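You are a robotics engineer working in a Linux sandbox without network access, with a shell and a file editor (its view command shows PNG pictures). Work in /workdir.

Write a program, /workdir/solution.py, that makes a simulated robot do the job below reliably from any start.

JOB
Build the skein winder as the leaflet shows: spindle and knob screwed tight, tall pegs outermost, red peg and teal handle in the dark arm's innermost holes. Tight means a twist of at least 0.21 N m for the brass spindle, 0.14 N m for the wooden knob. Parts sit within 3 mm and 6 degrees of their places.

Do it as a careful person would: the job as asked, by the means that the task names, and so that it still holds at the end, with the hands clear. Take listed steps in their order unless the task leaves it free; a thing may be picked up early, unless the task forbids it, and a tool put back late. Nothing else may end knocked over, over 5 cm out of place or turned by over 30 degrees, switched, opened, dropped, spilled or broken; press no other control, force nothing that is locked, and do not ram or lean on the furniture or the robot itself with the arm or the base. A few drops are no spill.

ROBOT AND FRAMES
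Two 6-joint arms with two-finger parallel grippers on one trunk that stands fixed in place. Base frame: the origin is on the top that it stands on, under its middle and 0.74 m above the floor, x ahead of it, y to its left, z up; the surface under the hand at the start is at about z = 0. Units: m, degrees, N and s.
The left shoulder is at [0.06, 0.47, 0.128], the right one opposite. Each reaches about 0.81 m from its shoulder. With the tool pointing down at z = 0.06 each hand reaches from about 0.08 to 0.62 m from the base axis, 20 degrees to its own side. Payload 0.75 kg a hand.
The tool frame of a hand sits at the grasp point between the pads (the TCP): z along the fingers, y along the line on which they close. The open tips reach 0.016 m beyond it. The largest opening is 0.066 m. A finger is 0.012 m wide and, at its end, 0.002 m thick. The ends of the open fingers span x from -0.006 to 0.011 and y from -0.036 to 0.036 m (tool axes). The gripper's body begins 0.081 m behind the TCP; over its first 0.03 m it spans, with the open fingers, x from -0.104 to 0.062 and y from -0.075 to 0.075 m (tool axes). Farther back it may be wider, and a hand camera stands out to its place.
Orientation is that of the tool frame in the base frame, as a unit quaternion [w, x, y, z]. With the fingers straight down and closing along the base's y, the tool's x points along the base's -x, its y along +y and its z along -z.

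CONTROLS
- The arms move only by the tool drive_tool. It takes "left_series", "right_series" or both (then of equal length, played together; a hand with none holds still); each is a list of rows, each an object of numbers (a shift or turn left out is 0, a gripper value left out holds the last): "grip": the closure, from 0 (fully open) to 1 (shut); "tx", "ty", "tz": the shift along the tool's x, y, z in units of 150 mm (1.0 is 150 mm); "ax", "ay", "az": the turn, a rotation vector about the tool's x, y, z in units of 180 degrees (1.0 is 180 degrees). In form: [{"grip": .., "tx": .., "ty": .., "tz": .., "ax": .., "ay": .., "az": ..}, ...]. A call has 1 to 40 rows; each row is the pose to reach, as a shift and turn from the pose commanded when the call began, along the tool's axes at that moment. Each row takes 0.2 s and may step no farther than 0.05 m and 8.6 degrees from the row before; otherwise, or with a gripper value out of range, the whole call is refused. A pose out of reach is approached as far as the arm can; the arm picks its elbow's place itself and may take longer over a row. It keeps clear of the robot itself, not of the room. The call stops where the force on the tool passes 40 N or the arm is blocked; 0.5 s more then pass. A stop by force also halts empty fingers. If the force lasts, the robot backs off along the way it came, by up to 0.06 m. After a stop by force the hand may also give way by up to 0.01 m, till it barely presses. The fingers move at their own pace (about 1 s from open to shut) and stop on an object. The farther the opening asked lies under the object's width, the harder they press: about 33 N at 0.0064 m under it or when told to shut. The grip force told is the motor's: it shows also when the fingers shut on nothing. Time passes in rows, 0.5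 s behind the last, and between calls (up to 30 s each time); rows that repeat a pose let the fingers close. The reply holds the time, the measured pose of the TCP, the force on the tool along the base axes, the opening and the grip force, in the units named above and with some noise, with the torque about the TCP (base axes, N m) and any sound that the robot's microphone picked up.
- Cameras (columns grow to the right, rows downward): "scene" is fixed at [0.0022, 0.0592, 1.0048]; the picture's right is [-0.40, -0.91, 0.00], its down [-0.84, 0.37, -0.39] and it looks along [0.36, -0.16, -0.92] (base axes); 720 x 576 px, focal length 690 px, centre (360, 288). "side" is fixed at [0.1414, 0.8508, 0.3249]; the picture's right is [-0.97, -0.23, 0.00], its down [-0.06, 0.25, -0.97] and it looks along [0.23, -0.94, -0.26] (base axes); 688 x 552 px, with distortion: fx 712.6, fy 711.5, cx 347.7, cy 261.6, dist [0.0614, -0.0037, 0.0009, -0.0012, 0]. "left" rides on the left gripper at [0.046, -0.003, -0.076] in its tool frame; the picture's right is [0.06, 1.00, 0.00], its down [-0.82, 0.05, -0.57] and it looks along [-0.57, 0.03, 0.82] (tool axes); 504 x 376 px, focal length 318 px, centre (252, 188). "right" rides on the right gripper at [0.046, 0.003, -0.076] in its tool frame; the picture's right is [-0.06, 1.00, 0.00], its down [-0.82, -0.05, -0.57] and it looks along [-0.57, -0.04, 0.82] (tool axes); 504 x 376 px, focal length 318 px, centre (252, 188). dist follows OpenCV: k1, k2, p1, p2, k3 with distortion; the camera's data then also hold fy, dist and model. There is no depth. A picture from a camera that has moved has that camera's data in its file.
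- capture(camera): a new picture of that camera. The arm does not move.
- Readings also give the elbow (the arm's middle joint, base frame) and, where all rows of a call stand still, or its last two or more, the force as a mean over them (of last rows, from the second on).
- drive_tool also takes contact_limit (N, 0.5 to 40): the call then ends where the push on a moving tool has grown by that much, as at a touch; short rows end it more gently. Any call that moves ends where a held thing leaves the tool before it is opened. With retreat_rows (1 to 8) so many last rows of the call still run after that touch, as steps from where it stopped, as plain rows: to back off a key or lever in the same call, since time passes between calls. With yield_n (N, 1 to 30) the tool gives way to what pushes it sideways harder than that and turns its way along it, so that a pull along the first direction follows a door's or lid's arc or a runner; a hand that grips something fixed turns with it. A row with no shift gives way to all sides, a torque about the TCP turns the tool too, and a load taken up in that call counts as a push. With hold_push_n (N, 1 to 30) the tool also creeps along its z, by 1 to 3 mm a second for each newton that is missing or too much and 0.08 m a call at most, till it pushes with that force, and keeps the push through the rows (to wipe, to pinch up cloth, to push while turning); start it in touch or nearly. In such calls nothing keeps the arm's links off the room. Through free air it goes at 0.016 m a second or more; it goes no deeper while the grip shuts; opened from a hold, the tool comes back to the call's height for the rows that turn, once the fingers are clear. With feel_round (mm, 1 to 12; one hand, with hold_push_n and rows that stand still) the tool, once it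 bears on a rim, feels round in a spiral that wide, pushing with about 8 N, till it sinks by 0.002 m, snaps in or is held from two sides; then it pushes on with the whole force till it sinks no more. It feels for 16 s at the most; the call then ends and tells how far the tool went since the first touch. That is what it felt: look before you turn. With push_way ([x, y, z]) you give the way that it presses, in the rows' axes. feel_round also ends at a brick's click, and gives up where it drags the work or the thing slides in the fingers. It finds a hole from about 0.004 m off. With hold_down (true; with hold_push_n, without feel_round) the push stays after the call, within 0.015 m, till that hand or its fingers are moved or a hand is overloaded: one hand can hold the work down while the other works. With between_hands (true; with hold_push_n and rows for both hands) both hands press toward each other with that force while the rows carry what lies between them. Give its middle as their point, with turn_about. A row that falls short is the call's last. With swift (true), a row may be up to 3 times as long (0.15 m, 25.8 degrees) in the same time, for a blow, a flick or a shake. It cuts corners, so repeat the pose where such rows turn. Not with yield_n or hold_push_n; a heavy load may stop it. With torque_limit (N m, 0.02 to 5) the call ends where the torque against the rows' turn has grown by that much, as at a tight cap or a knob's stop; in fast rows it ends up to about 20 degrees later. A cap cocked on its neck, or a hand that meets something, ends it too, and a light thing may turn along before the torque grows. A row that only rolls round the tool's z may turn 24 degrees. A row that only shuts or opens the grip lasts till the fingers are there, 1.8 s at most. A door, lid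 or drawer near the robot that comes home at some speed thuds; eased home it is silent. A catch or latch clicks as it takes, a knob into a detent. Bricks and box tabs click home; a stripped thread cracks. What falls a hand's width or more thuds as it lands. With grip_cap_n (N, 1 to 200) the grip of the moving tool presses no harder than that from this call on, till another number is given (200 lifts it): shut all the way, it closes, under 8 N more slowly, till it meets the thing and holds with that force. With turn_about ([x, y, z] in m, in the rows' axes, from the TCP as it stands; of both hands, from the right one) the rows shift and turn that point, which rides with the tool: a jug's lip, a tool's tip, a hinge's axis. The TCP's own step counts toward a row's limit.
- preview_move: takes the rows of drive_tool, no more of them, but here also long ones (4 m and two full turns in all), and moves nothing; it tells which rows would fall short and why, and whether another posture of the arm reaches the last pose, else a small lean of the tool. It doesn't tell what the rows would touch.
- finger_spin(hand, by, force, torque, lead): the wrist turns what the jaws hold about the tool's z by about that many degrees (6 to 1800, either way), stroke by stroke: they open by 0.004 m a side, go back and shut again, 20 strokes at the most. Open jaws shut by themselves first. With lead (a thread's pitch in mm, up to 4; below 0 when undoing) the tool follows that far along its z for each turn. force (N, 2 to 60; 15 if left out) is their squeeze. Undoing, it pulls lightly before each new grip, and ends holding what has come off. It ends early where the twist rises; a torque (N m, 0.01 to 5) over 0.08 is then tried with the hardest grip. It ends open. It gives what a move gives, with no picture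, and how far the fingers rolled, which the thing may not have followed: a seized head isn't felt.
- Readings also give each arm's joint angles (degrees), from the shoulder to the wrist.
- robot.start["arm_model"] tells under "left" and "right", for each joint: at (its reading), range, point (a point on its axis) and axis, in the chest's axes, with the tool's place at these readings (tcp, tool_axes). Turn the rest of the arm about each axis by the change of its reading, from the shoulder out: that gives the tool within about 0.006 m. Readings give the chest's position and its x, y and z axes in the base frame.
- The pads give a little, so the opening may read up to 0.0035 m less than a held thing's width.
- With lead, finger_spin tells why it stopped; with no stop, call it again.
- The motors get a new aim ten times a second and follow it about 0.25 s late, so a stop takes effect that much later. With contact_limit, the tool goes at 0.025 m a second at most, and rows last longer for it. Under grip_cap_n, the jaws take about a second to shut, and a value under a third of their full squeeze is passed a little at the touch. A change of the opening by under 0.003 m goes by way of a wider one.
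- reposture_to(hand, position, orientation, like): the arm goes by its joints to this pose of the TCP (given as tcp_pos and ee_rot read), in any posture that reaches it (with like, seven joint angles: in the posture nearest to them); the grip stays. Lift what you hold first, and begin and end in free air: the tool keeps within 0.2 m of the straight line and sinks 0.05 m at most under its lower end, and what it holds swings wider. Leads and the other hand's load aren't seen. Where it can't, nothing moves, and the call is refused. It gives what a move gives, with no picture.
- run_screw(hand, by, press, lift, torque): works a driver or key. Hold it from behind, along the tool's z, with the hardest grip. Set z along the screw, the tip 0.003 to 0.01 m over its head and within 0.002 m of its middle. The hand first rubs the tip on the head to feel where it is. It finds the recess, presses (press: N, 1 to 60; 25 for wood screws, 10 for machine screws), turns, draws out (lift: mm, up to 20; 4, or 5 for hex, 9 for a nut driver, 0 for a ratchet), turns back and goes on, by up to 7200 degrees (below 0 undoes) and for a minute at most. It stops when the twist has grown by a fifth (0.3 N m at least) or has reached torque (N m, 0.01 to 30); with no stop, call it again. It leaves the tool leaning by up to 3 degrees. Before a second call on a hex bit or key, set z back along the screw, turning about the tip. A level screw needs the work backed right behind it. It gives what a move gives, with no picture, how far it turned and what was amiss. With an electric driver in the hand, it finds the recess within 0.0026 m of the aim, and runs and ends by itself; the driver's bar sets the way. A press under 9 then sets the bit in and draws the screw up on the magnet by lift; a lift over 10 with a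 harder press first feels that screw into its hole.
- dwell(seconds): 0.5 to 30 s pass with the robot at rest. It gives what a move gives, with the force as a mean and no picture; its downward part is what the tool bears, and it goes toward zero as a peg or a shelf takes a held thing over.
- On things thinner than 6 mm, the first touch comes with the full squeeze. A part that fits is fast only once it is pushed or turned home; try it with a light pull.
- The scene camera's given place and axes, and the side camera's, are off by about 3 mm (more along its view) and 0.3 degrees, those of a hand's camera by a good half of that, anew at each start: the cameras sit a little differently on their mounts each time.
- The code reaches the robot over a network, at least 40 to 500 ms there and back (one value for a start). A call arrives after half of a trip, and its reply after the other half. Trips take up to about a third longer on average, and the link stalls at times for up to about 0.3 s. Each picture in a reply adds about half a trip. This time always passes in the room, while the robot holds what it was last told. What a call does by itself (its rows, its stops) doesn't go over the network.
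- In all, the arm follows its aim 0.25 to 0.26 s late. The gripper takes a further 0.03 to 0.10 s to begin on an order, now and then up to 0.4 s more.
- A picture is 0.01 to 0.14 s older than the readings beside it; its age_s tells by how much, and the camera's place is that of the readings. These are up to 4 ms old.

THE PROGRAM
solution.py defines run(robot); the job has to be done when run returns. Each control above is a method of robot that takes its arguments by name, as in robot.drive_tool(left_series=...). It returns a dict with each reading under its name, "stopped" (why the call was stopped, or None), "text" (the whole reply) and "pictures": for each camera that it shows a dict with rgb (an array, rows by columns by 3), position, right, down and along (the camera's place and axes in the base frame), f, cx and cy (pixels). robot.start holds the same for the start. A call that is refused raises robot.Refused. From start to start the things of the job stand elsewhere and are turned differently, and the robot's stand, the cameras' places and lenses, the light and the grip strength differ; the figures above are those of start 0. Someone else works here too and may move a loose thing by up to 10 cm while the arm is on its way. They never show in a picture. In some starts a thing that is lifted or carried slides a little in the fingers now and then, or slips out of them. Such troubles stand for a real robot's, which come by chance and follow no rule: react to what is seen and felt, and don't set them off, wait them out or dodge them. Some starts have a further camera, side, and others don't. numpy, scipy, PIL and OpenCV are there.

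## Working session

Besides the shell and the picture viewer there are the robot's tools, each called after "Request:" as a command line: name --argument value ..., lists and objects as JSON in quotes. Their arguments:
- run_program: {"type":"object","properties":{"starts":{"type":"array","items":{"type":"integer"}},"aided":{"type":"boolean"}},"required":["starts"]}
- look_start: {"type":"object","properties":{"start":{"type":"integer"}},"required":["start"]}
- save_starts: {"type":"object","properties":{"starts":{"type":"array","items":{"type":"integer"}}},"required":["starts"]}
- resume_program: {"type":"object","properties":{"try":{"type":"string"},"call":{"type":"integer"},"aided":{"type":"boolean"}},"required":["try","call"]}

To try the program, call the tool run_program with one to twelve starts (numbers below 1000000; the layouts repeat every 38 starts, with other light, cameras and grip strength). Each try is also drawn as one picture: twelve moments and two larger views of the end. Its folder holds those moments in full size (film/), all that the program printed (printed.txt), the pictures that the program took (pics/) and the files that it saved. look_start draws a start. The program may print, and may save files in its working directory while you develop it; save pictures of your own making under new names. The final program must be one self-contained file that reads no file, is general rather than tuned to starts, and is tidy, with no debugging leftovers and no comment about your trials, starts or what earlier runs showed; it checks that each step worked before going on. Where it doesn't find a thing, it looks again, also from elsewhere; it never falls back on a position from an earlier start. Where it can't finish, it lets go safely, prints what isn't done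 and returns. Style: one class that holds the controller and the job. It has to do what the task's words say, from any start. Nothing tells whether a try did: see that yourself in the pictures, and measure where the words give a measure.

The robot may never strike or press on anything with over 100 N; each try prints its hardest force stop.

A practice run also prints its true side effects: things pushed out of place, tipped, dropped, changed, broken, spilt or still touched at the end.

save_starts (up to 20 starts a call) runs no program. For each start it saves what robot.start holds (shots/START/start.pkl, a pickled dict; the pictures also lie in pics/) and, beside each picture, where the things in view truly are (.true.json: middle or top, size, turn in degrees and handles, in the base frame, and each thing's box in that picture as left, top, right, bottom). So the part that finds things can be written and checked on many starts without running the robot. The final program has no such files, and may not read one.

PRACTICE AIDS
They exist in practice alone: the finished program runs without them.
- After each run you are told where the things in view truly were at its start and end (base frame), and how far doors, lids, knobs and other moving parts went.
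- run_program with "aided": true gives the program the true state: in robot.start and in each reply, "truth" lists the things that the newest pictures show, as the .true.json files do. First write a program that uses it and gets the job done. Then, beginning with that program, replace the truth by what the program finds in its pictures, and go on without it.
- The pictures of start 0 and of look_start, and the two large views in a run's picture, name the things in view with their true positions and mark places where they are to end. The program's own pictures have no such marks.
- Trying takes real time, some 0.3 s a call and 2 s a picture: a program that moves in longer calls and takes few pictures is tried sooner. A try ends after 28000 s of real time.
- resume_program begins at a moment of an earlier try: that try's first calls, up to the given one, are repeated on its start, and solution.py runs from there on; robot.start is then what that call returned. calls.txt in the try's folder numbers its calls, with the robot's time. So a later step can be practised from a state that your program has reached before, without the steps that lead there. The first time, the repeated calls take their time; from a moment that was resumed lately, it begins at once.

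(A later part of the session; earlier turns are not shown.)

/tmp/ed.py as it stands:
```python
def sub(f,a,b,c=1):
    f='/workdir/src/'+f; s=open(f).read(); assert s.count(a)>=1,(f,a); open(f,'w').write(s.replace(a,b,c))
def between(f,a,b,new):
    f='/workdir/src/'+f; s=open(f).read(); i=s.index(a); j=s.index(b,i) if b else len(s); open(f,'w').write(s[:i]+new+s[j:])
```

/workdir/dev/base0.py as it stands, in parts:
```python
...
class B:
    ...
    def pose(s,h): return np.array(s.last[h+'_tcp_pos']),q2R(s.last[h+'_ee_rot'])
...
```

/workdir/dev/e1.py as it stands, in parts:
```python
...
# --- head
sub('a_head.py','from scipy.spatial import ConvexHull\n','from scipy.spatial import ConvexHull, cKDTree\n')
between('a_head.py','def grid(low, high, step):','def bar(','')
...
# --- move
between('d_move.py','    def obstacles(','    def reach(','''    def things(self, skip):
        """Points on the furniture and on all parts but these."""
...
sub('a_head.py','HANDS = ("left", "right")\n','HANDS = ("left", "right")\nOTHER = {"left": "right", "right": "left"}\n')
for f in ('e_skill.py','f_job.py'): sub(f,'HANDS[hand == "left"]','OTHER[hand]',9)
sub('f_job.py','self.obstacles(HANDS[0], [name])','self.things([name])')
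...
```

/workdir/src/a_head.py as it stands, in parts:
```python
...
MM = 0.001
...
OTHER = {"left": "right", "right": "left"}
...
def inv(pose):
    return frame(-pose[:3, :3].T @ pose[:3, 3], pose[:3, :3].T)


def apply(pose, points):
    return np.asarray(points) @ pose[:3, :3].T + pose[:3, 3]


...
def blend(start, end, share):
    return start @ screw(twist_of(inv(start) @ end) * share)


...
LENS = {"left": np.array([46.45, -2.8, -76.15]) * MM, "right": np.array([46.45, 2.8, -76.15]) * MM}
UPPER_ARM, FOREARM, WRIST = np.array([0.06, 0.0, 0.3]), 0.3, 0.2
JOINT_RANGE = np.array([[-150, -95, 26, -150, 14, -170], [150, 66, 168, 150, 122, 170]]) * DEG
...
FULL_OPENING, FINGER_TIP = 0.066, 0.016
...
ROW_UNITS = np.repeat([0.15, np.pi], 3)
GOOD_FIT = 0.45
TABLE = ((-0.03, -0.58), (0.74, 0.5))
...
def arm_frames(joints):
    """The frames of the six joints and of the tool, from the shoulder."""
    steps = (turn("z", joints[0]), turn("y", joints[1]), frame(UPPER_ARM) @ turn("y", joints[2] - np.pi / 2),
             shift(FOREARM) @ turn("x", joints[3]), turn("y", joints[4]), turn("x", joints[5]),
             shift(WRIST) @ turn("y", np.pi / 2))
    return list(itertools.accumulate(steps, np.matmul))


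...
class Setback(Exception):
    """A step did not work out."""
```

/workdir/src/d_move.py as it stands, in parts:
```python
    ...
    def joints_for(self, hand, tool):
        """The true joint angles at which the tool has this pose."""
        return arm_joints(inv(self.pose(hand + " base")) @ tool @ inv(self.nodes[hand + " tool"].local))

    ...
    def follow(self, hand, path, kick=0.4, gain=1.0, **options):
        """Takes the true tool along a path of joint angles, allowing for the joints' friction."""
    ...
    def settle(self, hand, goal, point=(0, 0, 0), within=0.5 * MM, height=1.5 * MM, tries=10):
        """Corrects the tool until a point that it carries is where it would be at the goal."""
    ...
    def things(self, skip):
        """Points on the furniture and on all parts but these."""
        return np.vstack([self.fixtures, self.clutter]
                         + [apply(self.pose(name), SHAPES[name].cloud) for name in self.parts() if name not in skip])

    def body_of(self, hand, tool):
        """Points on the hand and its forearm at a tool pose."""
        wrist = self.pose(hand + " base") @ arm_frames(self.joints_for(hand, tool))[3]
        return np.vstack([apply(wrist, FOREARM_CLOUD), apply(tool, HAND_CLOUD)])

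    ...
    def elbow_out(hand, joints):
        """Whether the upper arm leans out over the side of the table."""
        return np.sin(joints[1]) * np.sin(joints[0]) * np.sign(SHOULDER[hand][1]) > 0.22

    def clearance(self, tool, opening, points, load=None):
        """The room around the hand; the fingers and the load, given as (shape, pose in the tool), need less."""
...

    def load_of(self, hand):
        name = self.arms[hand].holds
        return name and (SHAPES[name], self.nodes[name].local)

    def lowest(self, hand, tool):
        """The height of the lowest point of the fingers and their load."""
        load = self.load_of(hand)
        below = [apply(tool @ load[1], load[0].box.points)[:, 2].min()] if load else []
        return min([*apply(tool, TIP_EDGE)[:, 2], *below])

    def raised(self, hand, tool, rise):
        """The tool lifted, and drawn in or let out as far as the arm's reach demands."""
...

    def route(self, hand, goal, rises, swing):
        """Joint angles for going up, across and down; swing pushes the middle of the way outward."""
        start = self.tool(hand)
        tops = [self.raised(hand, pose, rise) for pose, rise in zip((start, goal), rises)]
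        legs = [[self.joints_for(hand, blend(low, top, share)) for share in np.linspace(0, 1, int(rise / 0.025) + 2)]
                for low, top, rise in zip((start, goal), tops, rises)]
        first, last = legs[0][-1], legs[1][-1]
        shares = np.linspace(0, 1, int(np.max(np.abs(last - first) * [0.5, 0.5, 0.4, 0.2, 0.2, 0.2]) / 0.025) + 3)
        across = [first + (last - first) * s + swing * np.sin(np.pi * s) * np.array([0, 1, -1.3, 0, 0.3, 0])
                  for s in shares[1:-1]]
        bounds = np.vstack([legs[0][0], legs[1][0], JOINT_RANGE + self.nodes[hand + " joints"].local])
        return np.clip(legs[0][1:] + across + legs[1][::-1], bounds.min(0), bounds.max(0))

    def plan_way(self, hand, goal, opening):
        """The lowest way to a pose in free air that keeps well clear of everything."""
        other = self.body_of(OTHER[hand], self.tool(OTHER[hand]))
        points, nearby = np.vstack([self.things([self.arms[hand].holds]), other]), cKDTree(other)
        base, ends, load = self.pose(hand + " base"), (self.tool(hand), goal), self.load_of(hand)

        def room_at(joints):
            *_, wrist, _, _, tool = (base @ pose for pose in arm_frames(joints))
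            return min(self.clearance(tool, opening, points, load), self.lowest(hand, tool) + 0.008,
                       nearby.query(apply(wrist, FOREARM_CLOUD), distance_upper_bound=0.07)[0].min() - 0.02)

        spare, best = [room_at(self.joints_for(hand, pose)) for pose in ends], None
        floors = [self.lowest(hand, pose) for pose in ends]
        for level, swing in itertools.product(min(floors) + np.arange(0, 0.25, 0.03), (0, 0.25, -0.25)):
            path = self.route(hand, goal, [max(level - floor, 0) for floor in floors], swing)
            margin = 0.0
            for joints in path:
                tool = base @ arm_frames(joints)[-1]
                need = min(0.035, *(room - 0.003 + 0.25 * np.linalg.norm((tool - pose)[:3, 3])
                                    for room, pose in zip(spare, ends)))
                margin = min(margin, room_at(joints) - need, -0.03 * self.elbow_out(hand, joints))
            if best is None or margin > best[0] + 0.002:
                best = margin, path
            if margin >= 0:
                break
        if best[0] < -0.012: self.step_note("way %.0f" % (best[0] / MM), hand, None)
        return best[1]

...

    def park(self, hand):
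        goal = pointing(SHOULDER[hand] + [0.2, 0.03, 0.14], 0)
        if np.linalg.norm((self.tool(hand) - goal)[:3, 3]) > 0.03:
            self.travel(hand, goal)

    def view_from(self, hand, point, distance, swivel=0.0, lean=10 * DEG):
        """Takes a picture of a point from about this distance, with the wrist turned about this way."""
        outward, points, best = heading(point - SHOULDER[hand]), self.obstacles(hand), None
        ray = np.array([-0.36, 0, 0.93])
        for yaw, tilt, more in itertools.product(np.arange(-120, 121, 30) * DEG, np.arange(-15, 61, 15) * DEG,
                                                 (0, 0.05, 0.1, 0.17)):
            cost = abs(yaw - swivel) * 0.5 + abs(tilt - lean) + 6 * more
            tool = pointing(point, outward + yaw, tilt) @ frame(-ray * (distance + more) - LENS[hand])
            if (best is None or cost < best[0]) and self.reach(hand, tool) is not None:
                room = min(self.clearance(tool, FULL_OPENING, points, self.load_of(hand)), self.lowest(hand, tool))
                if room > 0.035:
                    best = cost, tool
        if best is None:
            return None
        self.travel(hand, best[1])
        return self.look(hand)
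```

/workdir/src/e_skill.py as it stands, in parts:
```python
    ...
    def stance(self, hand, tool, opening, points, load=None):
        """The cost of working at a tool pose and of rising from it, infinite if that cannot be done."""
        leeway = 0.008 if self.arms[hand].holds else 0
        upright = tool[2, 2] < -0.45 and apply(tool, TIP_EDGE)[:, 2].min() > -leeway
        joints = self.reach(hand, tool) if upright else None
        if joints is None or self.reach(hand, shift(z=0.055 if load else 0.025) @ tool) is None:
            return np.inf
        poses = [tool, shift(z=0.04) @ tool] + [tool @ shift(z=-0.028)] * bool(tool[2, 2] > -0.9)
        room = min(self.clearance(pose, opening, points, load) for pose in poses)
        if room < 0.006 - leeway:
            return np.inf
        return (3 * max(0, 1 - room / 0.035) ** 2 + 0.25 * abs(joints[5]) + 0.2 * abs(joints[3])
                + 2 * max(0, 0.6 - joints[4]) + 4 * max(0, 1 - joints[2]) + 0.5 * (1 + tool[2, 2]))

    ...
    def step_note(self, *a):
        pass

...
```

```bash
cd /workdir; cat src/f_job.py
```

```text
    # ------------------------------------------------------------ the job

    def start_job(self):
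        self.steps, self.built, self.clutter = leaflet_steps(), [], np.zeros((0, 3))
        self.tries, self.mirages = Counter(), {name: [] for name in SHAPES}
        self.fixtures = np.vstack([column(0, 0, 0.025, 0.5), column(0, 0, 0.045, 0.05)]
                                  + [column(*SHOULDER[hand][:2], *size) for hand in HANDS
                                     for size in ((0.06, 0.16), (0.119, 0.085))])

    def survey(self, *needed):
        """Looks over the table; for what the scene camera does not show, the hands' cameras search too."""
        for hand in HANDS:
            self.park(hand)
        view = self.look("scene")
        if self.built:
            self.find_winder(view)
        for step in self.steps:
            if step.on in self.built:
                self.inspect(step, view.seen.get(step.part))
        for name, seen in view.seen.items():
            if seen is False and self.nodes[name].parent is None and name not in self.built:
                self.find(view, name)
        self.find_all(view)
        self.map_clutter(view)
        for hand, side in zip(HANDS, (1, -1)):
            for x, y in itertools.product((0.15, 0.33, 0.5), (0.05, 0.3)):
                if not all(map(self.known, needed)):
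                    self.park(OTHER[hand])
                    view = self.view_from(hand, np.array([x, side * y, 0]), 0.28)
                    self.find_all(view or self.look("scene"))
        for hand in HANDS:
            self.park(hand)
        for name in needed:
            if not self.known(name):
                raise Setback(f"the {name} is nowhere to be seen")

    def inspect(self, step, seen):
        """Takes a close look at a part of which it is not sure whether it is in its place on the winder."""
        name, node = step.part, self.nodes[step.part]
        sure = seen or name not in PEGS if name in self.built else node.parent != step.on and not node.lost
        if sure or np.linalg.norm((self.pose(name) - self.pose(step.on) @ step.place)[:3, 3]) > 0.03:
            return
        lost, node.lost = node.lost, False
        if lost:
            self.add(name, step.on, shift(z=0.002) @ step.place @ step.spin, spread((0.5, 0.5, 3), (2, 2, 0.5)))
        view = self.look_closely(name, self.random.uniform(-90, 90) * DEG, 30 * DEG)
        seen = view and (view.seen.get(name) or self.track(view, name, 2))
        node.lost = lost if seen is None else not seen
        if node.lost and name in self.built:
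            self.built.remove(name)

    def calibrate(self):
        """Looks at the parts in several postures, which reveals the errors of the arms and their cameras."""
        for hand, names in (("left", ("pale arm", "cross foot", "foot", "cross foot", "pale arm")),
                            ("right", ("board", "foot", "board", "foot", "board"))):
            views = ((0.3, 0, 10), (0.22, 80, 0), (0.2, 0, 35), (0.2, -80, 15), (0.17, 0, 0))
            for name, (distance, swivel, lean) in zip(names, views):
                self.view_from(hand, self.pose(name)[:3, 3], distance, swivel * DEG, lean * DEG)
            self.park(hand)

    def crowding(self, sites, yaw, boxes, clouds):
        """How much level boxes (half lengths) at each of the sites would crowd the things that these clouds show."""
        total = 0
        for name, cloud in clouds.items():
            cloud = cloud[cloud[:, 2] < 0.16]
            cloud = cloud[np.unique(np.round(cloud[:, :2] / 0.008) @ [1, 1000], return_index=True)[1]]
            local = np.abs((cloud[:, :2] - sites[:, None]) @ turn("z", yaw)[:2, :2])
            room = np.min([np.linalg.norm(np.maximum(local - box, 0), axis=2).min(1) for box in boxes], 0)
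            moving = 0.02 if name in BARS else 0.05 if name == "spindle" else 0.3
            total += np.maximum(0.03 - room, 0) ** 2 / 0.03 + moving * (room < 0.006)
        return total

    def clouds(self, names):
        clouds = {name: apply(self.pose(name), SHAPES[name].cloud) for name in names if self.known(name)}
        return {**clouds, "room": np.vstack([self.fixtures, self.clutter])}

    def arm_crowding(self, sites, yaw):
        """How ill a heading suits the winder's arms, which turn some way along with the knob.

        They are to keep clear of things, and to end with no hole at the far side from the right shoulder."""
        clouds, boxes = self.clouds(("leaflet", *TALL_PEGS)), [(0.16, 0.025), (0.025, 0.16)]
        return (sum(self.crowding(sites, yaw - drag, boxes, clouds) for drag in (0, 25 * DEG)) / 2
                + 0.002 * abs(np.sin(2 * (yaw - ARM_HEADING))))

    def choose_site(self):
        """Where to build: clear of other things and within easy reach of both arms."""
        sites = grid((0.17, -0.14), (0.42, 0.14), 0.01)
        left, right = (np.linalg.norm(sites - SHOULDER[hand][:2], axis=1) for hand in HANDS)
        strain = 0.05 * np.maximum(right - 0.47, 0) + 0.1 * np.maximum(left - 0.55, 0)
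        strain += 13 * np.maximum(0.225 - np.linalg.norm(sites, axis=1), 0) ** 2
        sites, strain = (values[(right < 0.54) & (left < 0.62)] for values in (sites, strain))
        yaws, feet = np.arange(0, 180, 10) * DEG, [(0.11, 0.018), (0.018, 0.11)]
        strain += np.min([self.arm_crowding(sites, yaw) for yaw in yaws[:9]], 0)
        strain += sum(0.002 * (np.linalg.norm(sites - self.pose(name)[:2, 3], axis=1) < ARM_SWEEP)
                      for name in SMALL_PARTS[1:])
        others = self.clouds(SHAPES.keys() - {"foot", "cross foot", *SMALL_PARTS[1:]})
        fingers = corners((-45, -25, 25, 45), (-30, 30), (0,))
        second = {"cross foot": apply(self.pose("cross foot"), np.vstack([SHAPES["cross foot"].cloud, fingers]))}
        costs = np.array([strain + self.crowding(sites, yaw, feet, others) + self.crowding(sites, yaw, feet[:1], second)
                          for yaw in yaws])
        yaw, site = np.unravel_index(costs.argmin(), costs.shape)
        return shift(*sites[site]) @ turn("z", yaws[yaw])

    def choose_heading(self):
        """The pose of the pale arm on the spindle."""
        spindle = self.pose("spindle")
        yaw = min(ARM_HEADING + np.arange(-90, 90, 10) * DEG,
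                  key=lambda yaw: self.arm_crowding(spindle[None, :2, 3], yaw)[0] + 0.0005 * abs(yaw - ARM_HEADING))
        return shift(z=0.041) @ turn("z", yaw - heading(spindle[:3, 0]))

    def share_out_holes(self):
        """Gives the pegs their holes: first those that lie where the steadying left hand will have to be."""
        for names in (TALL_PEGS, ("red peg", "handle")):
            steps = [step for step in self.steps if step.part in names]
            holes = sorted(((step.on, step.place) for step in steps), key=lambda hole: np.linalg.norm(
                (self.pose(hole[0]) @ hole[1])[:3, 3] - SHOULDER["left"]))
            for step, hole in zip(steps, holes):
                step.on, step.place = hole

    def look_closely(self, name, swivel=0.0, lean=15 * DEG):
        point = apply(self.pose(name), SHAPES[name].core.mean(0))
        hand = min(HANDS, key=lambda side: np.linalg.norm(point - SHOULDER[side]) + bool(self.arms[side].holds))
        self.park(OTHER[hand])
        return self.view_from(hand, point, 0.16, swivel, lean)

    def examine(self, name):
        """Takes a close look at a small part to tell which way up it rests."""
        if name not in BARS and self.nodes[name].parent is None and (view := self.look_closely(name)):
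            self.find(view, name)

    def free_spots(self, points, origin):
        """Spots on the table, well apart from each other: first those that have room and are near the origin."""
        spots, chosen = grid((0.12, -0.44), (0.52, 0.4), 0.02), []
        room = np.minimum(cKDTree(points[:, :2]).query(spots)[0], 0.07)
        for spot in spots[np.argsort(0.1 * np.linalg.norm(spots - origin, axis=1) - room)]:
            if len(chosen) < 14 and all(np.linalg.norm(spot - other) > 0.07 for other in chosen):
                chosen.append(spot)
        return chosen

    def resting_step(self, step):
        """A move to a free spot from which the part is easier to put in, or nearer the right way up; or None."""
        name, node, shape = step.part, self.nodes[step.part], SHAPES[step.part]
        if not self.holder_of(name) and np.isinf(self.plan_pick(fitting(name, None, self.pose(name))).cost):
            return None
        points, site = self.things([name]), (self.pose("foot") if self.built else self.steps[0].place)[:2, 3]
        if name != "foot":
            points = np.vstack([points, *(column(*site, radius, 0.01) for radius in np.arange(0.015, 0.17, 0.03))])
        spots = self.free_spots(points, (site + self.pose(name)[:2, 3]) / 2)

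        def effort(move):
            apart = distance_to(shape.box, apply(inv(move.place), points * [1, 1, 0] + [0, 0, 0.01]))
            cost = self.plan_pick(move).cost + 100 * max(0.03 - apart, 0) if apart > 0.005 else np.inf
            kept = node.parent, node.local
            if np.isfinite(cost):
                node.parent, node.local = None, move.place
                onward = step if move.place[2, 2] > 0.9 else fitting(name, None, shift(*move.place[:2, 3]))
                cost += min(self.plan_pick(onward).cost, 40)
                node.parent, node.local = kept
            return cost

        for rest in shape.rests[:1] + shape.rests[1:][-1:]:
            options = []
            for count, spot in enumerate(spots):
                if count < 5 or min(cost for cost, _ in options) > 20:
                    for yaw in np.arange(0, 360, 45 if name in BARS or rest[2, 2] < 0.9 else 360) * DEG:
                        move = fitting(name, None, shift(*spot) @ turn("z", yaw) @ rest)
                        options.append((effort(move), move))
            cost, move = min(options, key=lambda option: option[0])
            if np.isfinite(cost):
                return move
        return None

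    def take(self, step, plan):
        """Picks the part up as planned, unless it is in the hand already, and puts it where the step has it."""
        if np.isinf(plan.cost):
            raise Setback(f"the {step.part} cannot be picked up")
        self.plan_note(step.part, plan, any(step is s for s in self.steps))
        if plan.grasp is not None:
            self.grip(step.part, plan)
            self.lift(plan.hand, max(0.035, step.gate + 0.01))
            self.look(plan.hand)
        if step.on:
            self.find_winder(self.look("scene"))
            if step.part in PEGS and any(name in PEGS for name in self.built):
                self.steady(OTHER[plan.hand], step)
        self.carry(plan.hand, step)
        self.seat(plan.hand, step)

    def set_aside(self, step):
        """Puts the part down at a free spot; tells whether there was a way to."""
        move = self.resting_step(step)
        if move:
            plan = self.plan_pick(move)
            self.take(move, plan)
            self.release(plan.hand, move)
        return bool(move)

    def make_room(self, step):
        """Sets aside the loose parts that lie where this bar is to go, or where the winder's arms will sweep."""
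        place = inv(self.target(step))
        for other in self.steps[len(self.built) + 1:]:
            name = other.part
            if self.known(name) and self.nodes[name].parent is None and not self.holder_of(step.part):
                pose = place @ self.pose(name)
                blocks = distance_to(SHAPES[step.part].box, apply(pose, SHAPES[name].cloud)) < 0.004
                if blocks or name in (*PEGS, "knob") and np.hypot(*pose[:2, 3]) < ARM_SWEEP:
                    self.examine(name)
                    if not self.set_aside(other) and blocks:
                        raise Setback(f"the {name} is in the way")

    def prepare(self, step):
        """A plan for picking the part up; one that lies badly for that is first set down anew."""
        name = step.part
        for _ in range(3):
            self.examine(name)
            plan = self.plan_pick(step)
            loose_peg = name in PEGS and self.nodes[name].parent is None
            awkward = np.isinf(plan.cost) or loose_peg and plan.grasp[2, 2] > -np.cos(30 * DEG)
            if not awkward or not self.set_aside(step):
                return plan
        return self.plan_pick(step)

    def plan_note(self, *a):
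        pass

    def screw_in(self, step):
        """Sets the part into its thread, unless it is there already, and screws it tight from above."""
        name = step.part
        if self.nodes[name].parent != step.on:
            plan = self.prepare(step)
            self.take(step, plan)
            if self.tool(plan.hand)[2, 2] > -0.99:
                self.release(plan.hand, step)
        if not self.holder_of(name):
            plan = self.plan_pick(step)
            if np.isinf(plan.cost):
                raise Setback(f"the {name} cannot be gripped from above")
            self.grip(name, plan)
        hand = self.holder_of(name)
        tight = self.screw_home(hand, step)
        self.release(hand, step)
        if not tight or self.height_of(step) > 0.003:
            raise Setback(f"the {name} is not screwed home")

    def install(self, step):
        name = step.part
        there = step.on and self.nodes[name].parent == step.on
        if name in ("foot", "pale arm") and not there:
            step.place = self.choose_site() if name == "foot" else self.choose_heading()
        if name in BARS:
            self.make_room(step)
        if name in TIGHT:
            self.screw_in(step)
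        elif not (there and self.sits(step, step.play)):
            plan = self.prepare(step)
            self.take(step, plan)
            self.release(plan.hand, step)
        if step.on:
            self.add(name, step.on, step.place @ step.spin, spread(0.3, 2 if name in PEGS else 0.3))
        self.built.append(name)
        if name == "knob":
            self.share_out_holes()
        self.stop_steadying()

    def back_off(self):
        """Gets both hands clear of the work, wherever they were stopped."""
        for hand, arm in self.arms.items():
            if not arm.steadies:
                if not arm.holds and arm.opening < 0.04:
                    self.set_fingers(hand, arm.opening + 0.02)
                if self.lowest(hand, self.tool(hand)) < 0.12:
                    self.lift(hand, 0.04)
        self.stop_steadying()

    def put_down(self, but=None):
        for step in self.steps:
            if step is not but and self.known(step.part) and self.holder_of(step.part):
                self.set_aside(step)

    def persist(self, action, step=None):
        """Does something.  After a setback it looks where things are now and tries again, soon with another grip."""
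        for attempt in range(8):
            try:
                if attempt:
                    self.back_off()
                if attempt and step:
                    self.survey(step.part)
                    self.put_down(but=step if attempt % 2 else None)
                return action()
            except (Setback, self.robot.Refused) as setback:
                self.step_note(f"SETBACK {setback}", "left", None)
                trouble = setback
        raise trouble

    def build(self):
        self.persist(lambda: self.survey(*SHAPES.keys() - {"leaflet"}))
        self.persist(self.calibrate)
        for _ in range(5):
            while step := next((step for step in self.steps if step.part not in self.built), None):
                self.persist(lambda: self.install(step), step)
            self.persist(self.survey)
            if len(self.built) == len(self.steps):
                return
        raise Setback("pegs keep coming out")

    def lower_loads(self):
        """The last resort for a part that cannot be set aside: it is let down where it is."""
        for hand, arm in self.arms.items():
            for _ in range(80):
                if not arm.holds or arm.push > TOUCH:
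                    break
                self.dip(hand, 0.004)
            if arm.holds:
                self.let_go(hand, fitting(arm.holds, None, None))

    def run(self):
        try:
            self.build()
        except (Setback, self.robot.Refused) as trouble:
            missing = [step.part for step in self.steps if step.part not in self.built]
            print(f"Gave up, as {trouble}. Not in place: {', '.join(missing) or 'nothing, but unchecked'}.")
            for action in (self.back_off, self.put_down, self.lower_loads, self.back_off,
                           lambda: self.park("left"), lambda: self.park("right")):
                with contextlib.suppress(Setback, self.robot.Refused):
                    action()
        else:
            print("The skein winder is built.")


def run(robot):
    WinderBuilder(robot).run()
```

```bash
cd /workdir/dev; cat harness.py; cat mk.py ed.py; cat sm pg; cat t10.py; cat t17.py; cat fin.py fell.py near.py; cat rig.py
```

```text
from dbg import *
import os, traceback
class Proxy:
    def __init__(s,r,n=0): s._r=r; s.start=r.start; s.Refused=r.Refused; s.n=n; s.truth={}; s.f=open('calls.log','w'); s.last=None
    def __getattr__(s,k):
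        def f(**kw):
            s.n+=1; r=getattr(s._r,k)(**kw); s.last=r
            T=r.get('truth') or []
            if T:
                cur={}
                for t in T: cur.setdefault(t['name'],[]).append((*np.round(np.array(t['centre'])*1000).astype(int).tolist(),t.get('yaw'),t.get('tilt')))
                ch={n:v for n,v in cur.items() if s.truth.get(n)!=v}; s.truth.update(cur)
                if ch:
                    with open('truth.log','a') as f: print(s.n,' '.join(f'{n}:{v}' for n,v in ch.items()),file=f)
            m=[l for l in r.get('text','').split('\n') if l.startswith('heard') or 'leant' in l]
            if m:
                with open('log.txt','a') as f: print(s.n,'MSG',*m,file=f)
            a={x:(len(v) if x.endswith('series') else v) for x,v in kw.items()}
            s.f.write(f"{s.n} {k} {a} :: {r.get('text','')[:1500] if k!='capture' else ''}\n"); s.f.flush()
            return r
        return f
class Dev(WinderBuilder):
    def log(s,*a):
        with open('log.txt','a') as f: print(s.robot.n,*a,file=f)
    def noted(s,view,name,fit):
        if not hasattr(view,'fits'): view.fits={}
        if fit is not None and name in s.nodes and not s.nodes[name].lost: fit.sur=s.surprise(view.camera,name,fit)
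        view.fits[name]=fit
    def look(s,camera):
        before={n:s.pose(n) for n in s.parts()}; t0=s.pose(camera if camera=='scene' else camera+' tool')
        v=super().look(camera); d=(s.pose(camera if camera=='scene' else camera+' tool')-t0)[:3,3]/MM
        s.log('LOOK',camera,d.round(1),' '.join(f"{n[:2]+n[-1]}{'' if v.seen.get(n) else '!' if v.seen.get(n) is False else '?'}:{f.score:.2f}/{getattr(f,'sur',0):.0f}/c{f.colour*10:.0f}" for n,f in getattr(v,'fits',{}).items() if f))
        cv2.imwrite(f'o_{s.robot.n:04d}_{camera}.jpg',draw(s,v,1 if camera=='scene' else 1.5))
        return v
    def settle(s,hand,goal,point=(0,0,0),within=.5*MM,height=1.5*MM,tries=10):
        n=s.robot.n; r=super().settle(hand,goal,point,within,height,tries); t=s.tool(hand)
        if within<2*MM: s.log(' settle',hand[0],s.robot.n-n,r,((apply(t,point)-apply(goal,point))/MM).round(1),(twist_of(inv(goal)@t)[3:]/DEG).round(1))
        return r
    def drive(s,hand,aims,**k):
        r=super().drive(hand,aims,**k)
        if not r: s.log('STOP',s.halted)
        return r
    def save(s,tag):
        d={k:v for k,v in s.__dict__.items() if k!='robot' and not callable(v)}; d['reply']={k:v for k,v in s.reply.items() if k!='pictures'}
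        pickle.dump((s.robot.n,d),open(f'state_{tag}.pkl','wb'))
    @classmethod
    def load(c,robot,f):
        n,d=pickle.load(open(f,'rb')); s=c.__new__(c); s.__dict__.update(d); s.robot=Proxy(robot,n); return s
    def state(s,hand,tag=''):
        r=s.reply; n=s.arms[hand].holds
        s.log(tag,'F',r[hand+'_ft_force'],'T',r[hand+'_ft_torque'],'w',r[hand+'_gripper_width'],r[hand+'_finger_force'],'lag',((s.arms[hand].aim-s.arms[hand].reading)[:3,3]/MM).round(1),r['stopped'] or '')
    def off(s,name,parent,place,tag=''):
        t=twist_of(s.offset_of(name,parent,place)); s.log(tag,name,'off',(t[:3]/MM).round(1),(t[3:]/DEG).round(1)); return t
    def text(s,tag=''):
        s.log(tag,' | '.join(l for l in s.reply['text'].split('\n') if not l.startswith(('left_','right_','chest','t:'))))
    def call(s,hand,fn,/,**k):
        s.digest(hand,getattr(s.robot,fn)(**k)); s.text(fn); s.state(hand)
    def step_note(s,tag,hand,step):
        r=s.reply; txt=''
        if step is not None:
            t=twist_of(inv(s.pose(step.on)@step.place@step.spin)@s.pose(step.part)); txt='%.1f %.1f z%.1f r%.0f %.0f %.0f'%(*t[:3]/MM,*t[3:]/DEG)
            if tag=='regripped': txt='z%.1f'%(t[2]/MM)
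            txt+=' P%.0f'%s.arms[hand].push
        s.log('.',tag,txt)
    def plan_note(s,name,p,direct):
        g=p.grasp
        s.log('PART',name,p.hand[0],'held' if g is None else '%.0f z%.0f g%.0f'%(np.arccos(np.clip(-g[2,2],-1,1))/DEG*np.sign(-g[2,0]),g[2,3]/MM,(p.opening-2*SHAPES[name].side)/MM),'c%.1f'%p.cost,'' if direct else 'REST')
    def truth(s,*names):
        T={}
        for c in ('scene',):
            for i,t in enumerate(s.robot.capture(camera=c)['truth']): T[t['name'],i]=t
        s.log('TRUE',[(k[-5:],t['centre'],t['yaw'],t['tilt']) for (k,i),t in T.items() if NAME.get(k,k) in names])
    watch=False
    def calm_note(s,n=3):
        last=None; worst=0
        for k in range(n+1):
            r=s.robot.dwell(seconds=0.5); T=[(t['yaw'],t['tilt']) for t in r.get('truth',[]) if t['name'] in ('tall peg','red peg','teal handle')]
            if last==T: break
            last=T; worst=max([worst]+[t[1] for t in T])
        else: k=99
        s.log('. CALM',k,worst); return k
    def install(s,step):
        super().install(step)
        if step.part in PEGS and s.watch:
            s.calm_note(1)
        s.log('DONE',step.part,'t=%.0f'%s.reply['t']); s.save(step.part.replace(' ','_'))
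def guarded(body):
    def run(robot):
        b=Dev(Proxy(robot))
        try: body(b)
        except Exception as e:
            b.log('EXC',repr(e),' < '.join(f'{f.name}:{f.lineno}' for f in traceback.extract_tb(e.__traceback__)[::-1][:4])); b.save('exc')
    return run
def offline(path):
    n,d=pickle.load(open(path,'rb')); s=Dev.__new__(Dev); s.__dict__.update(d); s.robot=SimpleNamespace(n=n); return s
import glob
s=''.join(open(f).read() for f in sorted(glob.glob('/workdir/src/*.py')))
open('/workdir/dev/sol.py','w').write(s)
def sub(f,a,b,c=1):
    f='/workdir/src/'+f; s=open(f).read(); assert s.count(a)>=1,(f,a); open(f,'w').write(s.replace(a,b,c))
def between(f,a,b,new):
    f='/workdir/src/'+f; s=open(f).read(); i=s.index(a); j=s.index(b,i) if b else len(s); open(f,'w').write(s[:i]+new+s[j:])
#!/bin/bash
# sm RUNGLOB [from] [to]: log without looks
for d in /workdir/runs/$1*/; do echo "== $d"; grep -v -E ' settle|LOOK' $d/log.txt | awk -v f=${2:-0} -v t=${3:-99999} '$1>=f && $1<=t' | sed -E 's/ +/ /g; s/ \. / /; s/hover/H/; s/sunk/S/; s/seen/L/; s/regripped/R/; s/; the commanded.*//; s/stopped in row//' | cut -c1-${W:-150} | awk '/PART|EXC/{printf "\n"} {printf "%s | ", $0} END{print ""}'; done
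#!/bin/bash
# pg RUN...: peg phase, compact
for r in "$@"; do d=/workdir/runs/$r; echo "== $r"; awk '/PART tall peg 1/{p=1} p' $d/log.txt | grep -v -E ' settle|LOOK|DONE' | sed -E 's/ +/ /g; s/ \. / /; s/^[0-9]+ (hover|seen|released|stir|CALM)/\1/; s/hover/H/; s/sunk/S/; s/seen/L/; s/released/R/; s/tall peg /T/; s/ r-?[0-9]+ -?[0-9]+ -?[0-9]+//; s/ g16//; s/ P-?[0-3]( |$)//; s/SETBACK/SB/; s/(stir [0-9.]+ [0-9.]+) [0-9]+/\1/; s/^(R.*) P.*/\1/' | cut -c1-${W:-60} | awk '/PART|EXC/{printf "\n"} {printf "%s|", $0} END{print ""}' | cut -c1-${C:-260}; done
# planner feasibility on all layouts
from dbg import *
from lay2 import truth
from t6 import layout
def setup(st):
    class R: start=pickle.load(open(f'../shots/{st}/start.pkl','rb'))
    b=WinderBuilder(R); v=b.view_of('scene',R.start['pictures']['scene']); b.find_all(v); b.map_clutter(v)
    P=layout(st); T={NAME.get(t['name'],t['name']):t for t in truth(st)}
    if not b.known('board'):
        b.add('board',None,P['board'],spread(1,1)); b.stock_board(v)
    for n in BARS+SMALL_PARTS:
        if n not in P: continue
        t=T[n]
        if n in BARS or t['tilt']==0: b.add(n,None,shift(z=max(t['foot_top_z'][0],0))@P[n] if n in SMALL_PARTS else P[n],spread(1,1)); b.nodes[n].lost=False
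        elif t['tilt']==180: b.add(n,None,P[n]@SHAPES[n].rests[1],spread(1,1))
    b.clutter=b.clutter[(b.clutter[:,0]>.45)|(b.clutter[:,1]>.35)]
    for h in HANDS: b.arms[h].opening=.066
    return b
def lean(g): return int(round(np.arccos(np.clip(-g[2,2],-1,1))/DEG*np.sign(-g[2,0]+1e-9)))
if __name__=='__main__':
  for st in [int(a) for a in sys.argv[1:]] or range(38):
    b=setup(st); out=[]; t0=time.time()
    miss=[n for n in SHAPES if not b.known(n)]
    if set(miss)-{'leaflet'}: print(st,'missing',miss); continue
    b.steps[0].place=b.choose_site()
    D=lambda p: f'{p.hand[0]}{lean(p.grasp)}{"n" if p.opening<2*SHAPES[n].side+.01 else ""}/{p.cost:.1f}' if p.cost<99 else 'NONE'
    for s in b.steps:
        n=s.part
        if n=='pale arm': s.place=b.choose_heading()
        def aside(o):
            m=b.resting_step(o)
            if not m: out.append(o.part+':STUCK'); return False
            p=b.plan_pick(m); out.append(f'{o.part[:2]+o.part[-1]}:{"up" if m.place[2,2]>.9 else "lay"}_{D(p)}@{m.place[0,3]*100:.0f},{m.place[1,3]*100:.0f}')
            if p.cost<99: b.add(o.part,None,m.place,spread(1,1))
            return p.cost<99
        b.set_aside=aside; b.examine=lambda n:None
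        if n in BARS: b.make_room(s)
        for k in range(3):
            p=b.plan_pick(s)
            if p.cost<99 and not (n in PEGS and b.pose(n)[2,2]<.7) or not aside(s): break
        if p.cost>2.3: out.append(f'{n[:2]+n[-1]}:{D(p)}')
        if n in PEGS[1:] and p.cost<99:
            b.add(n,p.hand+' tool',inv(p.grasp),spread(1,1)); q=b.plan_press(OTHER[p.hand],s)
            if not q or q[5]<.05: out.append(f'{n[:2]+n[-1]}:press'+(f'{q[5]*1000:.0f}' if q else 'NONE'))
        b.add(n,s.on,s.place,spread(.3,.3)); b.built.append(n)
        if n=='knob': b.add('pale arm','spindle',b.steps[4].place@turn('z',-20*DEG),spread(.3,.3)); b.share_out_holes()
    if out or miss: print(st,miss or '',(b.pose('foot')[:2,3]*100).round(),round(heading(b.pose('pale arm')[:3,0])/DEG)%180,' '.join(out),'%.0fs'%(time.time()-t0),flush=True)
# steadying feasibility over headings
from t10 import *
for st in [int(a) for a in sys.argv[1:]]:
  for hd in (0,30,60,90,120,150):
    b=setup(st); b.steps[0].place=b.choose_site(); out=[]; t0=time.time()
    for s in b.steps:
        n=s.part
        if n=='pale arm': s.place=shift(z=.041)@turn('z',hd*DEG-heading(b.pose('spindle')[:3,0]))
        if n in PEGS[1:]:
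            p=b.plan_pick(s)
            if p.cost<99:
                b.add(n,p.hand+' tool',inv(p.grasp),spread(1,1))
                q=b.plan_press(OTHER[p.hand],s)
                out.append(f"{p.hand[0]}{lean(p.grasp)}/{p.cost:.1f}:"+(f"{q[1][0]}{q[2][0]*1000:.0f} l{np.arccos(-q[3][2,2])/DEG:.0f} g{q[5]*1000:.0f} c{q[0]:.1f}" if q else 'NONE'))
            else: out.append('nopick')
        b.add(n,s.on,s.place,spread(.3,.3)); b.built.append(n)
        if n=="knob": b.share_out_holes()
    print(st,(b.pose('foot')[:2,3]*1000).round(),hd,' | '.join(out),'%.0fs'%(time.time()-t0),flush=True)
import sys; from rig import *
def report(run,n=99999):
    S=true_at(run,n); c=np.array(S['brass spindle'][0][:2]); out=[]; ok=True
    for k,r0,z0 in (('tall peg',135,99),('red peg',55,74),('teal handle',55,83)):
        for p in S[k]:
            r=np.hypot(*(np.array(p[:2])-c))-r0
            if abs(r)<20 and p[2]>60: out.append('%s r%+.0f z%+d t%d'%(k[0].upper() if k[1]=='a' else k[:3],r,p[2]-z0,p[4]))
            else: out.append(k[:3]+' OUT')
    return ' | '.join(out)+'  arm t%d'%S['pale arm'][0][4]
if __name__=='__main__':
  for run in sys.argv[1:]:
    run=run.split('/')[-1]; print(run,report(run))
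import sys,re,ast
for r in sys.argv[1:]:
    print('==',r); last=None
    for l in open(f'/workdir/runs/{r}/truth.log'):
        m=re.search(r'tall peg:(\[.*?\])',l)
        if m:
            v=ast.literal_eval(m.group(1)); key=[(p[0]//6,p[1]//6,p[2]//5,p[4]>9) for p in v]
            bad=[p for p in v if p[4]>9]
            n=int(l.split()[0])
            if len(bad)!=(last or 0): print(n,bad)
            last=len(bad)
import sys; from rig import *
run,state,a,z=sys.argv[1],sys.argv[2],int(sys.argv[3]),int(sys.argv[4])
C=calls(run); b=offline(f'/workdir/runs/{run}/state_{state}.pkl')
pegs={n:apply(b.pose(n),SHAPES[n].cloud) for n in b.built if n in PEGS}
print({n[-6:]:(b.pose(n)[:2,3]/MM).round().tolist() for n in pegs}, (b.pose('spindle')[:2,3]/MM).round())
for n in range(a,z+1):
    k,arg,t=C[n]
    if k=='capture': print(n,'cap',arg); continue
    for m in re.finditer(r'^((?:left|right)_[a-z_ ]+): (.*)$',t,re.M): b.reply[m[1]]=ast.literal_eval(m[2])
    h='left' if 'left' in arg else 'right'; b.read(h); T=b.tool(h); o=b.arms[h].opening; out=[]
    for name,P in pegs.items():
        L=apply(inv(T),P)
        d={f'palm{i}':distance_to(p,L) for i,p in enumerate(PALM)}
        d.update({f'fin{i}':min(distance_to(FINGERS[s][i],L-[0,s*o/2,0]) for s in (-1,1)) for i in (0,1)})
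        W=b.pose(h+' base')@arm_frames(b.joints_for(h,T))[3]; d['fore']=cKDTree(apply(W,FOREARM_CLOUD)).query(P)[0].min()
        w=min(d,key=d.get)
        if d[w]<.03: out.append('%s %s %.0f'%(name[-1],w,d[w]/MM))
    print(n,h[0],re.search(r'\d+',arg)[0],(apply(T,[0,0,.016])/MM).round(),'o%.0f'%(o/MM),'Fz',b.reply[h+'_ft_force'][2],*out)
from harness import *
import re,ast,glob
from PIL import Image
def calls(run): return {int(m[1]):(m[2],m[3],m[4]) for m in re.finditer(r'^(\d+) (\w+) (\{.*?\}) :: (.*?)(?=^\d+ \w+ \{|\Z)',open(f'/workdir/runs/{run}/calls.log').read(),re.S|re.M)}
def picture(run,n,C):
    F=sorted(glob.glob(f'/workdir/runs/{run}/pics/*.json'),key=lambda f:int(f.split('/')[-1].split('_')[0]))
    caps=[k for k in C if C[k][0]=='capture']; f=F[len(F)-len(caps)+caps.index(n)]
    p=json.load(open(f)); p['rgb']=np.array(Image.open(f[:-4]+'png').convert('RGB')); return f.split('_')[-1][:-5],p
def true_at(run,n):
    S={}
    for l in open(f'/workdir/runs/{run}/truth.log'):
        if int(l.split()[0])>n: break
        for m in re.finditer(r'([a-z][a-z ]+):(\[.*?\])',l): S[m[1]]=ast.literal_eval(m[2])
    return S
def at(run,state,n,C=None):
    """the builder of a saved state, with the arms as at call n, and that call's view"""
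    b=offline(f'/workdir/runs/{run}/state_{state}.pkl'); C=C or calls(run); b.log=lambda *a:None
    k=max(k for k in C if k<n and C[k][0]!='capture')
    for m in re.finditer(r'^((?:left|right)_[a-z_ ]+): (.*)$',C[k][2],re.M): b.reply[m[1]]=ast.literal_eval(m[2])
    for h in HANDS: b.read(h); b.drift(h,1)
    cam,p=picture(run,n,C)
    return b,b.view_of(cam,p)
```

```bash
cd /workdir/dev; cat > e8.py <<'EOF'
from ed import *
# ---- moving
sub('d_move.py','''    def load_of(self, hand):''','''    def forearm_room(self, hand, joints, points):
        """The room around the forearm at these joint angles."""
        x, y, z = apply(inv(self.pose(hand + " base") @ arm_frames(joints)[3]), points).T
        return np.sqrt((x - np.clip(x, -FOREARM, 0)) ** 2 + y ** 2 + z ** 2).min() - FOREARM_RADIUS

    def load_of(self, hand):''')
sub('a_head.py','UPPER_ARM, FOREARM, WRIST = np.array([0.06, 0.0, 0.3]), 0.3, 0.2','UPPER_ARM, FOREARM, FOREARM_RADIUS, WRIST = np.array([0.06, 0.0, 0.3]), 0.3, 0.04, 0.2')
between('d_move.py','    def route(','    def park(','''    def route(self, hand, goal, rises, swing):
        """Joint angles for the legs up, across and down; swing pushes the middle of the way outward."""
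        start = self.tool(hand)
        tops = [self.raised(hand, pose, rise) for pose, rise in zip((start, goal), rises)]
        up, down = ([self.joints_for(hand, blend(low, top, share))
                     for share in np.linspace(0, 1, int(np.ceil(rise / 0.025)) + 1)]
                    for low, top, rise in zip((start, goal), tops, rises))
        first, last = up[-1], down[-1]
        shares = np.linspace(0, 1, int(np.max(np.abs(last - first) * [0.5, 0.5, 0.4, 0.2, 0.2, 0.2]) / 0.025) + 3)
        across = [first + (last - first) * s + swing * np.sin(np.pi * s) * np.array([0, 1, -1.3, 0, 0.3, 0])
                  for s in shares[1:]]
        bounds = np.vstack([up[0], down[0], JOINT_RANGE + self.nodes[hand + " joints"].local])
        return [[np.clip(joints, bounds.min(0), bounds.max(0)) for joints in leg]
                for leg in (up[1:], across, down[-2::-1])]

    def plan_way(self, hand, goal, openings):
        """The lowest way to a pose in free air that keeps well clear of everything, with the openings on its legs."""
        points = np.vstack([self.things([self.arms[hand].holds]), self.body_of(OTHER[hand], self.tool(OTHER[hand]))])
        base, ends, load = self.pose(hand + " base"), (self.tool(hand), goal), self.load_of(hand)

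        def shortfall(joints, opening):
            tool = base @ arm_frames(joints)[-1]
            room = min(self.clearance(tool, opening, points, load), self.lowest(hand, tool) + 0.008,
                       self.forearm_room(hand, joints, points))
            return max(AMPLE_ROOM - room, 0.03 * self.elbow_out(hand, joints)) ** 2

        best, floors = None, [self.lowest(hand, pose) for pose in ends]
        for level, swing in itertools.product(min(floors) + np.arange(0, 0.25, 0.03), (0, 0.25, -0.25)):
            legs = self.route(hand, goal, [max(level - floor, 0) for floor in floors], swing)
            up, across, down = (sum(shortfall(joints, opening) for joints in leg)
                                for leg, opening in zip(legs, openings))
            cost = across + 0.1 * (up + down)
            if best is None or cost < 0.9 * best[0]:
                best = cost, legs, across
            if across < (2 * MM) ** 2 and best[1] is legs:
                break
        if best[2] > 0.012 ** 2: self.step_note("way %.0f" % (best[2] ** 0.5 / MM), hand, None)
        return best[1]

    def travel(self, hand, goal, opening=FULL_OPENING):
        """Takes the tool to a pose in free air; an empty hand sets its fingers once it has risen."""
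        arm = self.arms[hand]
        opening = arm.opening if arm.holds else opening
        for _ in range(3):
            grip = 1 - opening / FULL_OPENING if abs(opening - arm.opening) > 0.003 and not arm.holds else None
            up, across, down = self.plan_way(hand, goal, (arm.opening, opening, opening))
            legs = [(up + across, None)] if grip is None else [(up, None), (across, grip)]
            if all(self.follow(hand, leg, rest=1, grip=grip) for leg, grip in legs + [(down, None)] if leg):
                self.settle(hand, goal, within=3 * MM, height=4 * MM, tries=2)
                return
            if self.reply["stopped"]:
                break
        raise Setback(f"the {hand} arm was stopped on its way: {self.halted}")

''')
sub('a_head.py','GOOD_FIT = 0.45','GOOD_FIT, AMPLE_ROOM = 0.45, 0.035')
sub('d_move.py','''                if room > 0.035:''','''                if min(room, self.forearm_room(hand, self.joints_for(hand, tool), points)) > AMPLE_ROOM:''')
sub('e_skill.py','''        room = min(self.clearance(pose, opening, points, load) for pose in poses)
''','''        room = min(self.forearm_room(hand, joints, points),
                   *(self.clearance(pose, opening, points, load) for pose in poses))
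''')
sub('e_skill.py','1 - room / 0.035','1 - room / AMPLE_ROOM')
sub('f_job.py','np.maximum(0.225 -','np.maximum(0.25 -')
EOF
python3 e8.py; python3 mk.py; grep -n "follow(" ../src/d_move.py | head; sed -n 1,60p t20.py
```

```text
53:    def follow(self, hand, path, kick=0.4, gain=1.0, **options):
72:        return self.follow(hand, [self.joints_for(hand, blend(start, goal, (k + 1) / count)) for k in range(count)],
84:                self.follow(hand, [self.joints_for(hand, goal)], kick=0.33 * 0.9 ** attempt)
108:            if not wanted.any() or not self.follow(hand, [joints], kick=0.1, gain=0.8):
247:            if all(self.follow(hand, leg, rest=1, grip=grip) for leg, grip in legs + [(down, None)] if leg):
from dbg import *
pegs=np.vstack([SHAPES['tall peg 1'].cloud+[x,y,.050] for x,y in ((.135,0),(-.135,0),(0,.135),(0,-.135))])
knob=SHAPES['knob'].cloud+[0,0,.065]
bars=np.vstack([SHAPES['pale arm'].cloud+[0,0,.045],apply(turn('z',np.pi/2),SHAPES['pale arm'].cloud)+[0,0,.045]])
def room(T,P,fing=True):
    L=apply(inv(T),P); r=[distance_to(p,L) for p in PALM]
    if fing: r+=[distance_to(p,L-[0,s*.001,0]) for s in FINGERS for p in FINGERS[s]]
    return min(r)
for lean in (0,15,30,45,60,70):
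  for r in (.06,.075,.085,.095,.105):
    out=[]
    for az in range(0,181,15):
        # hand body lies toward azimuth az from the tip
        T=pointing((r,0,.061),az*DEG+np.pi,lean*DEG)@shift(z=-FINGER_TIP)
        assert lean==0 or T[:2,2]@[np.cos(az*DEG),np.sin(az*DEG)]<0
        a=min(room(T,pegs),room(T,knob),room(T,bars,False))
        up=min(room(shift(z=h)@T,pegs) for h in np.arange(0,.13,.01))
        ax=min(room(T@shift(z=-h),pegs) for h in np.arange(0,.2,.01))
        out.append('%3.0f/%3.0f/%3.0f'%(a/MM,up/MM,ax/MM))
    print(lean,'%3.0f'%(r/MM),' '.join(out[3:10]))
print(T[:3,:3].round(2))
```

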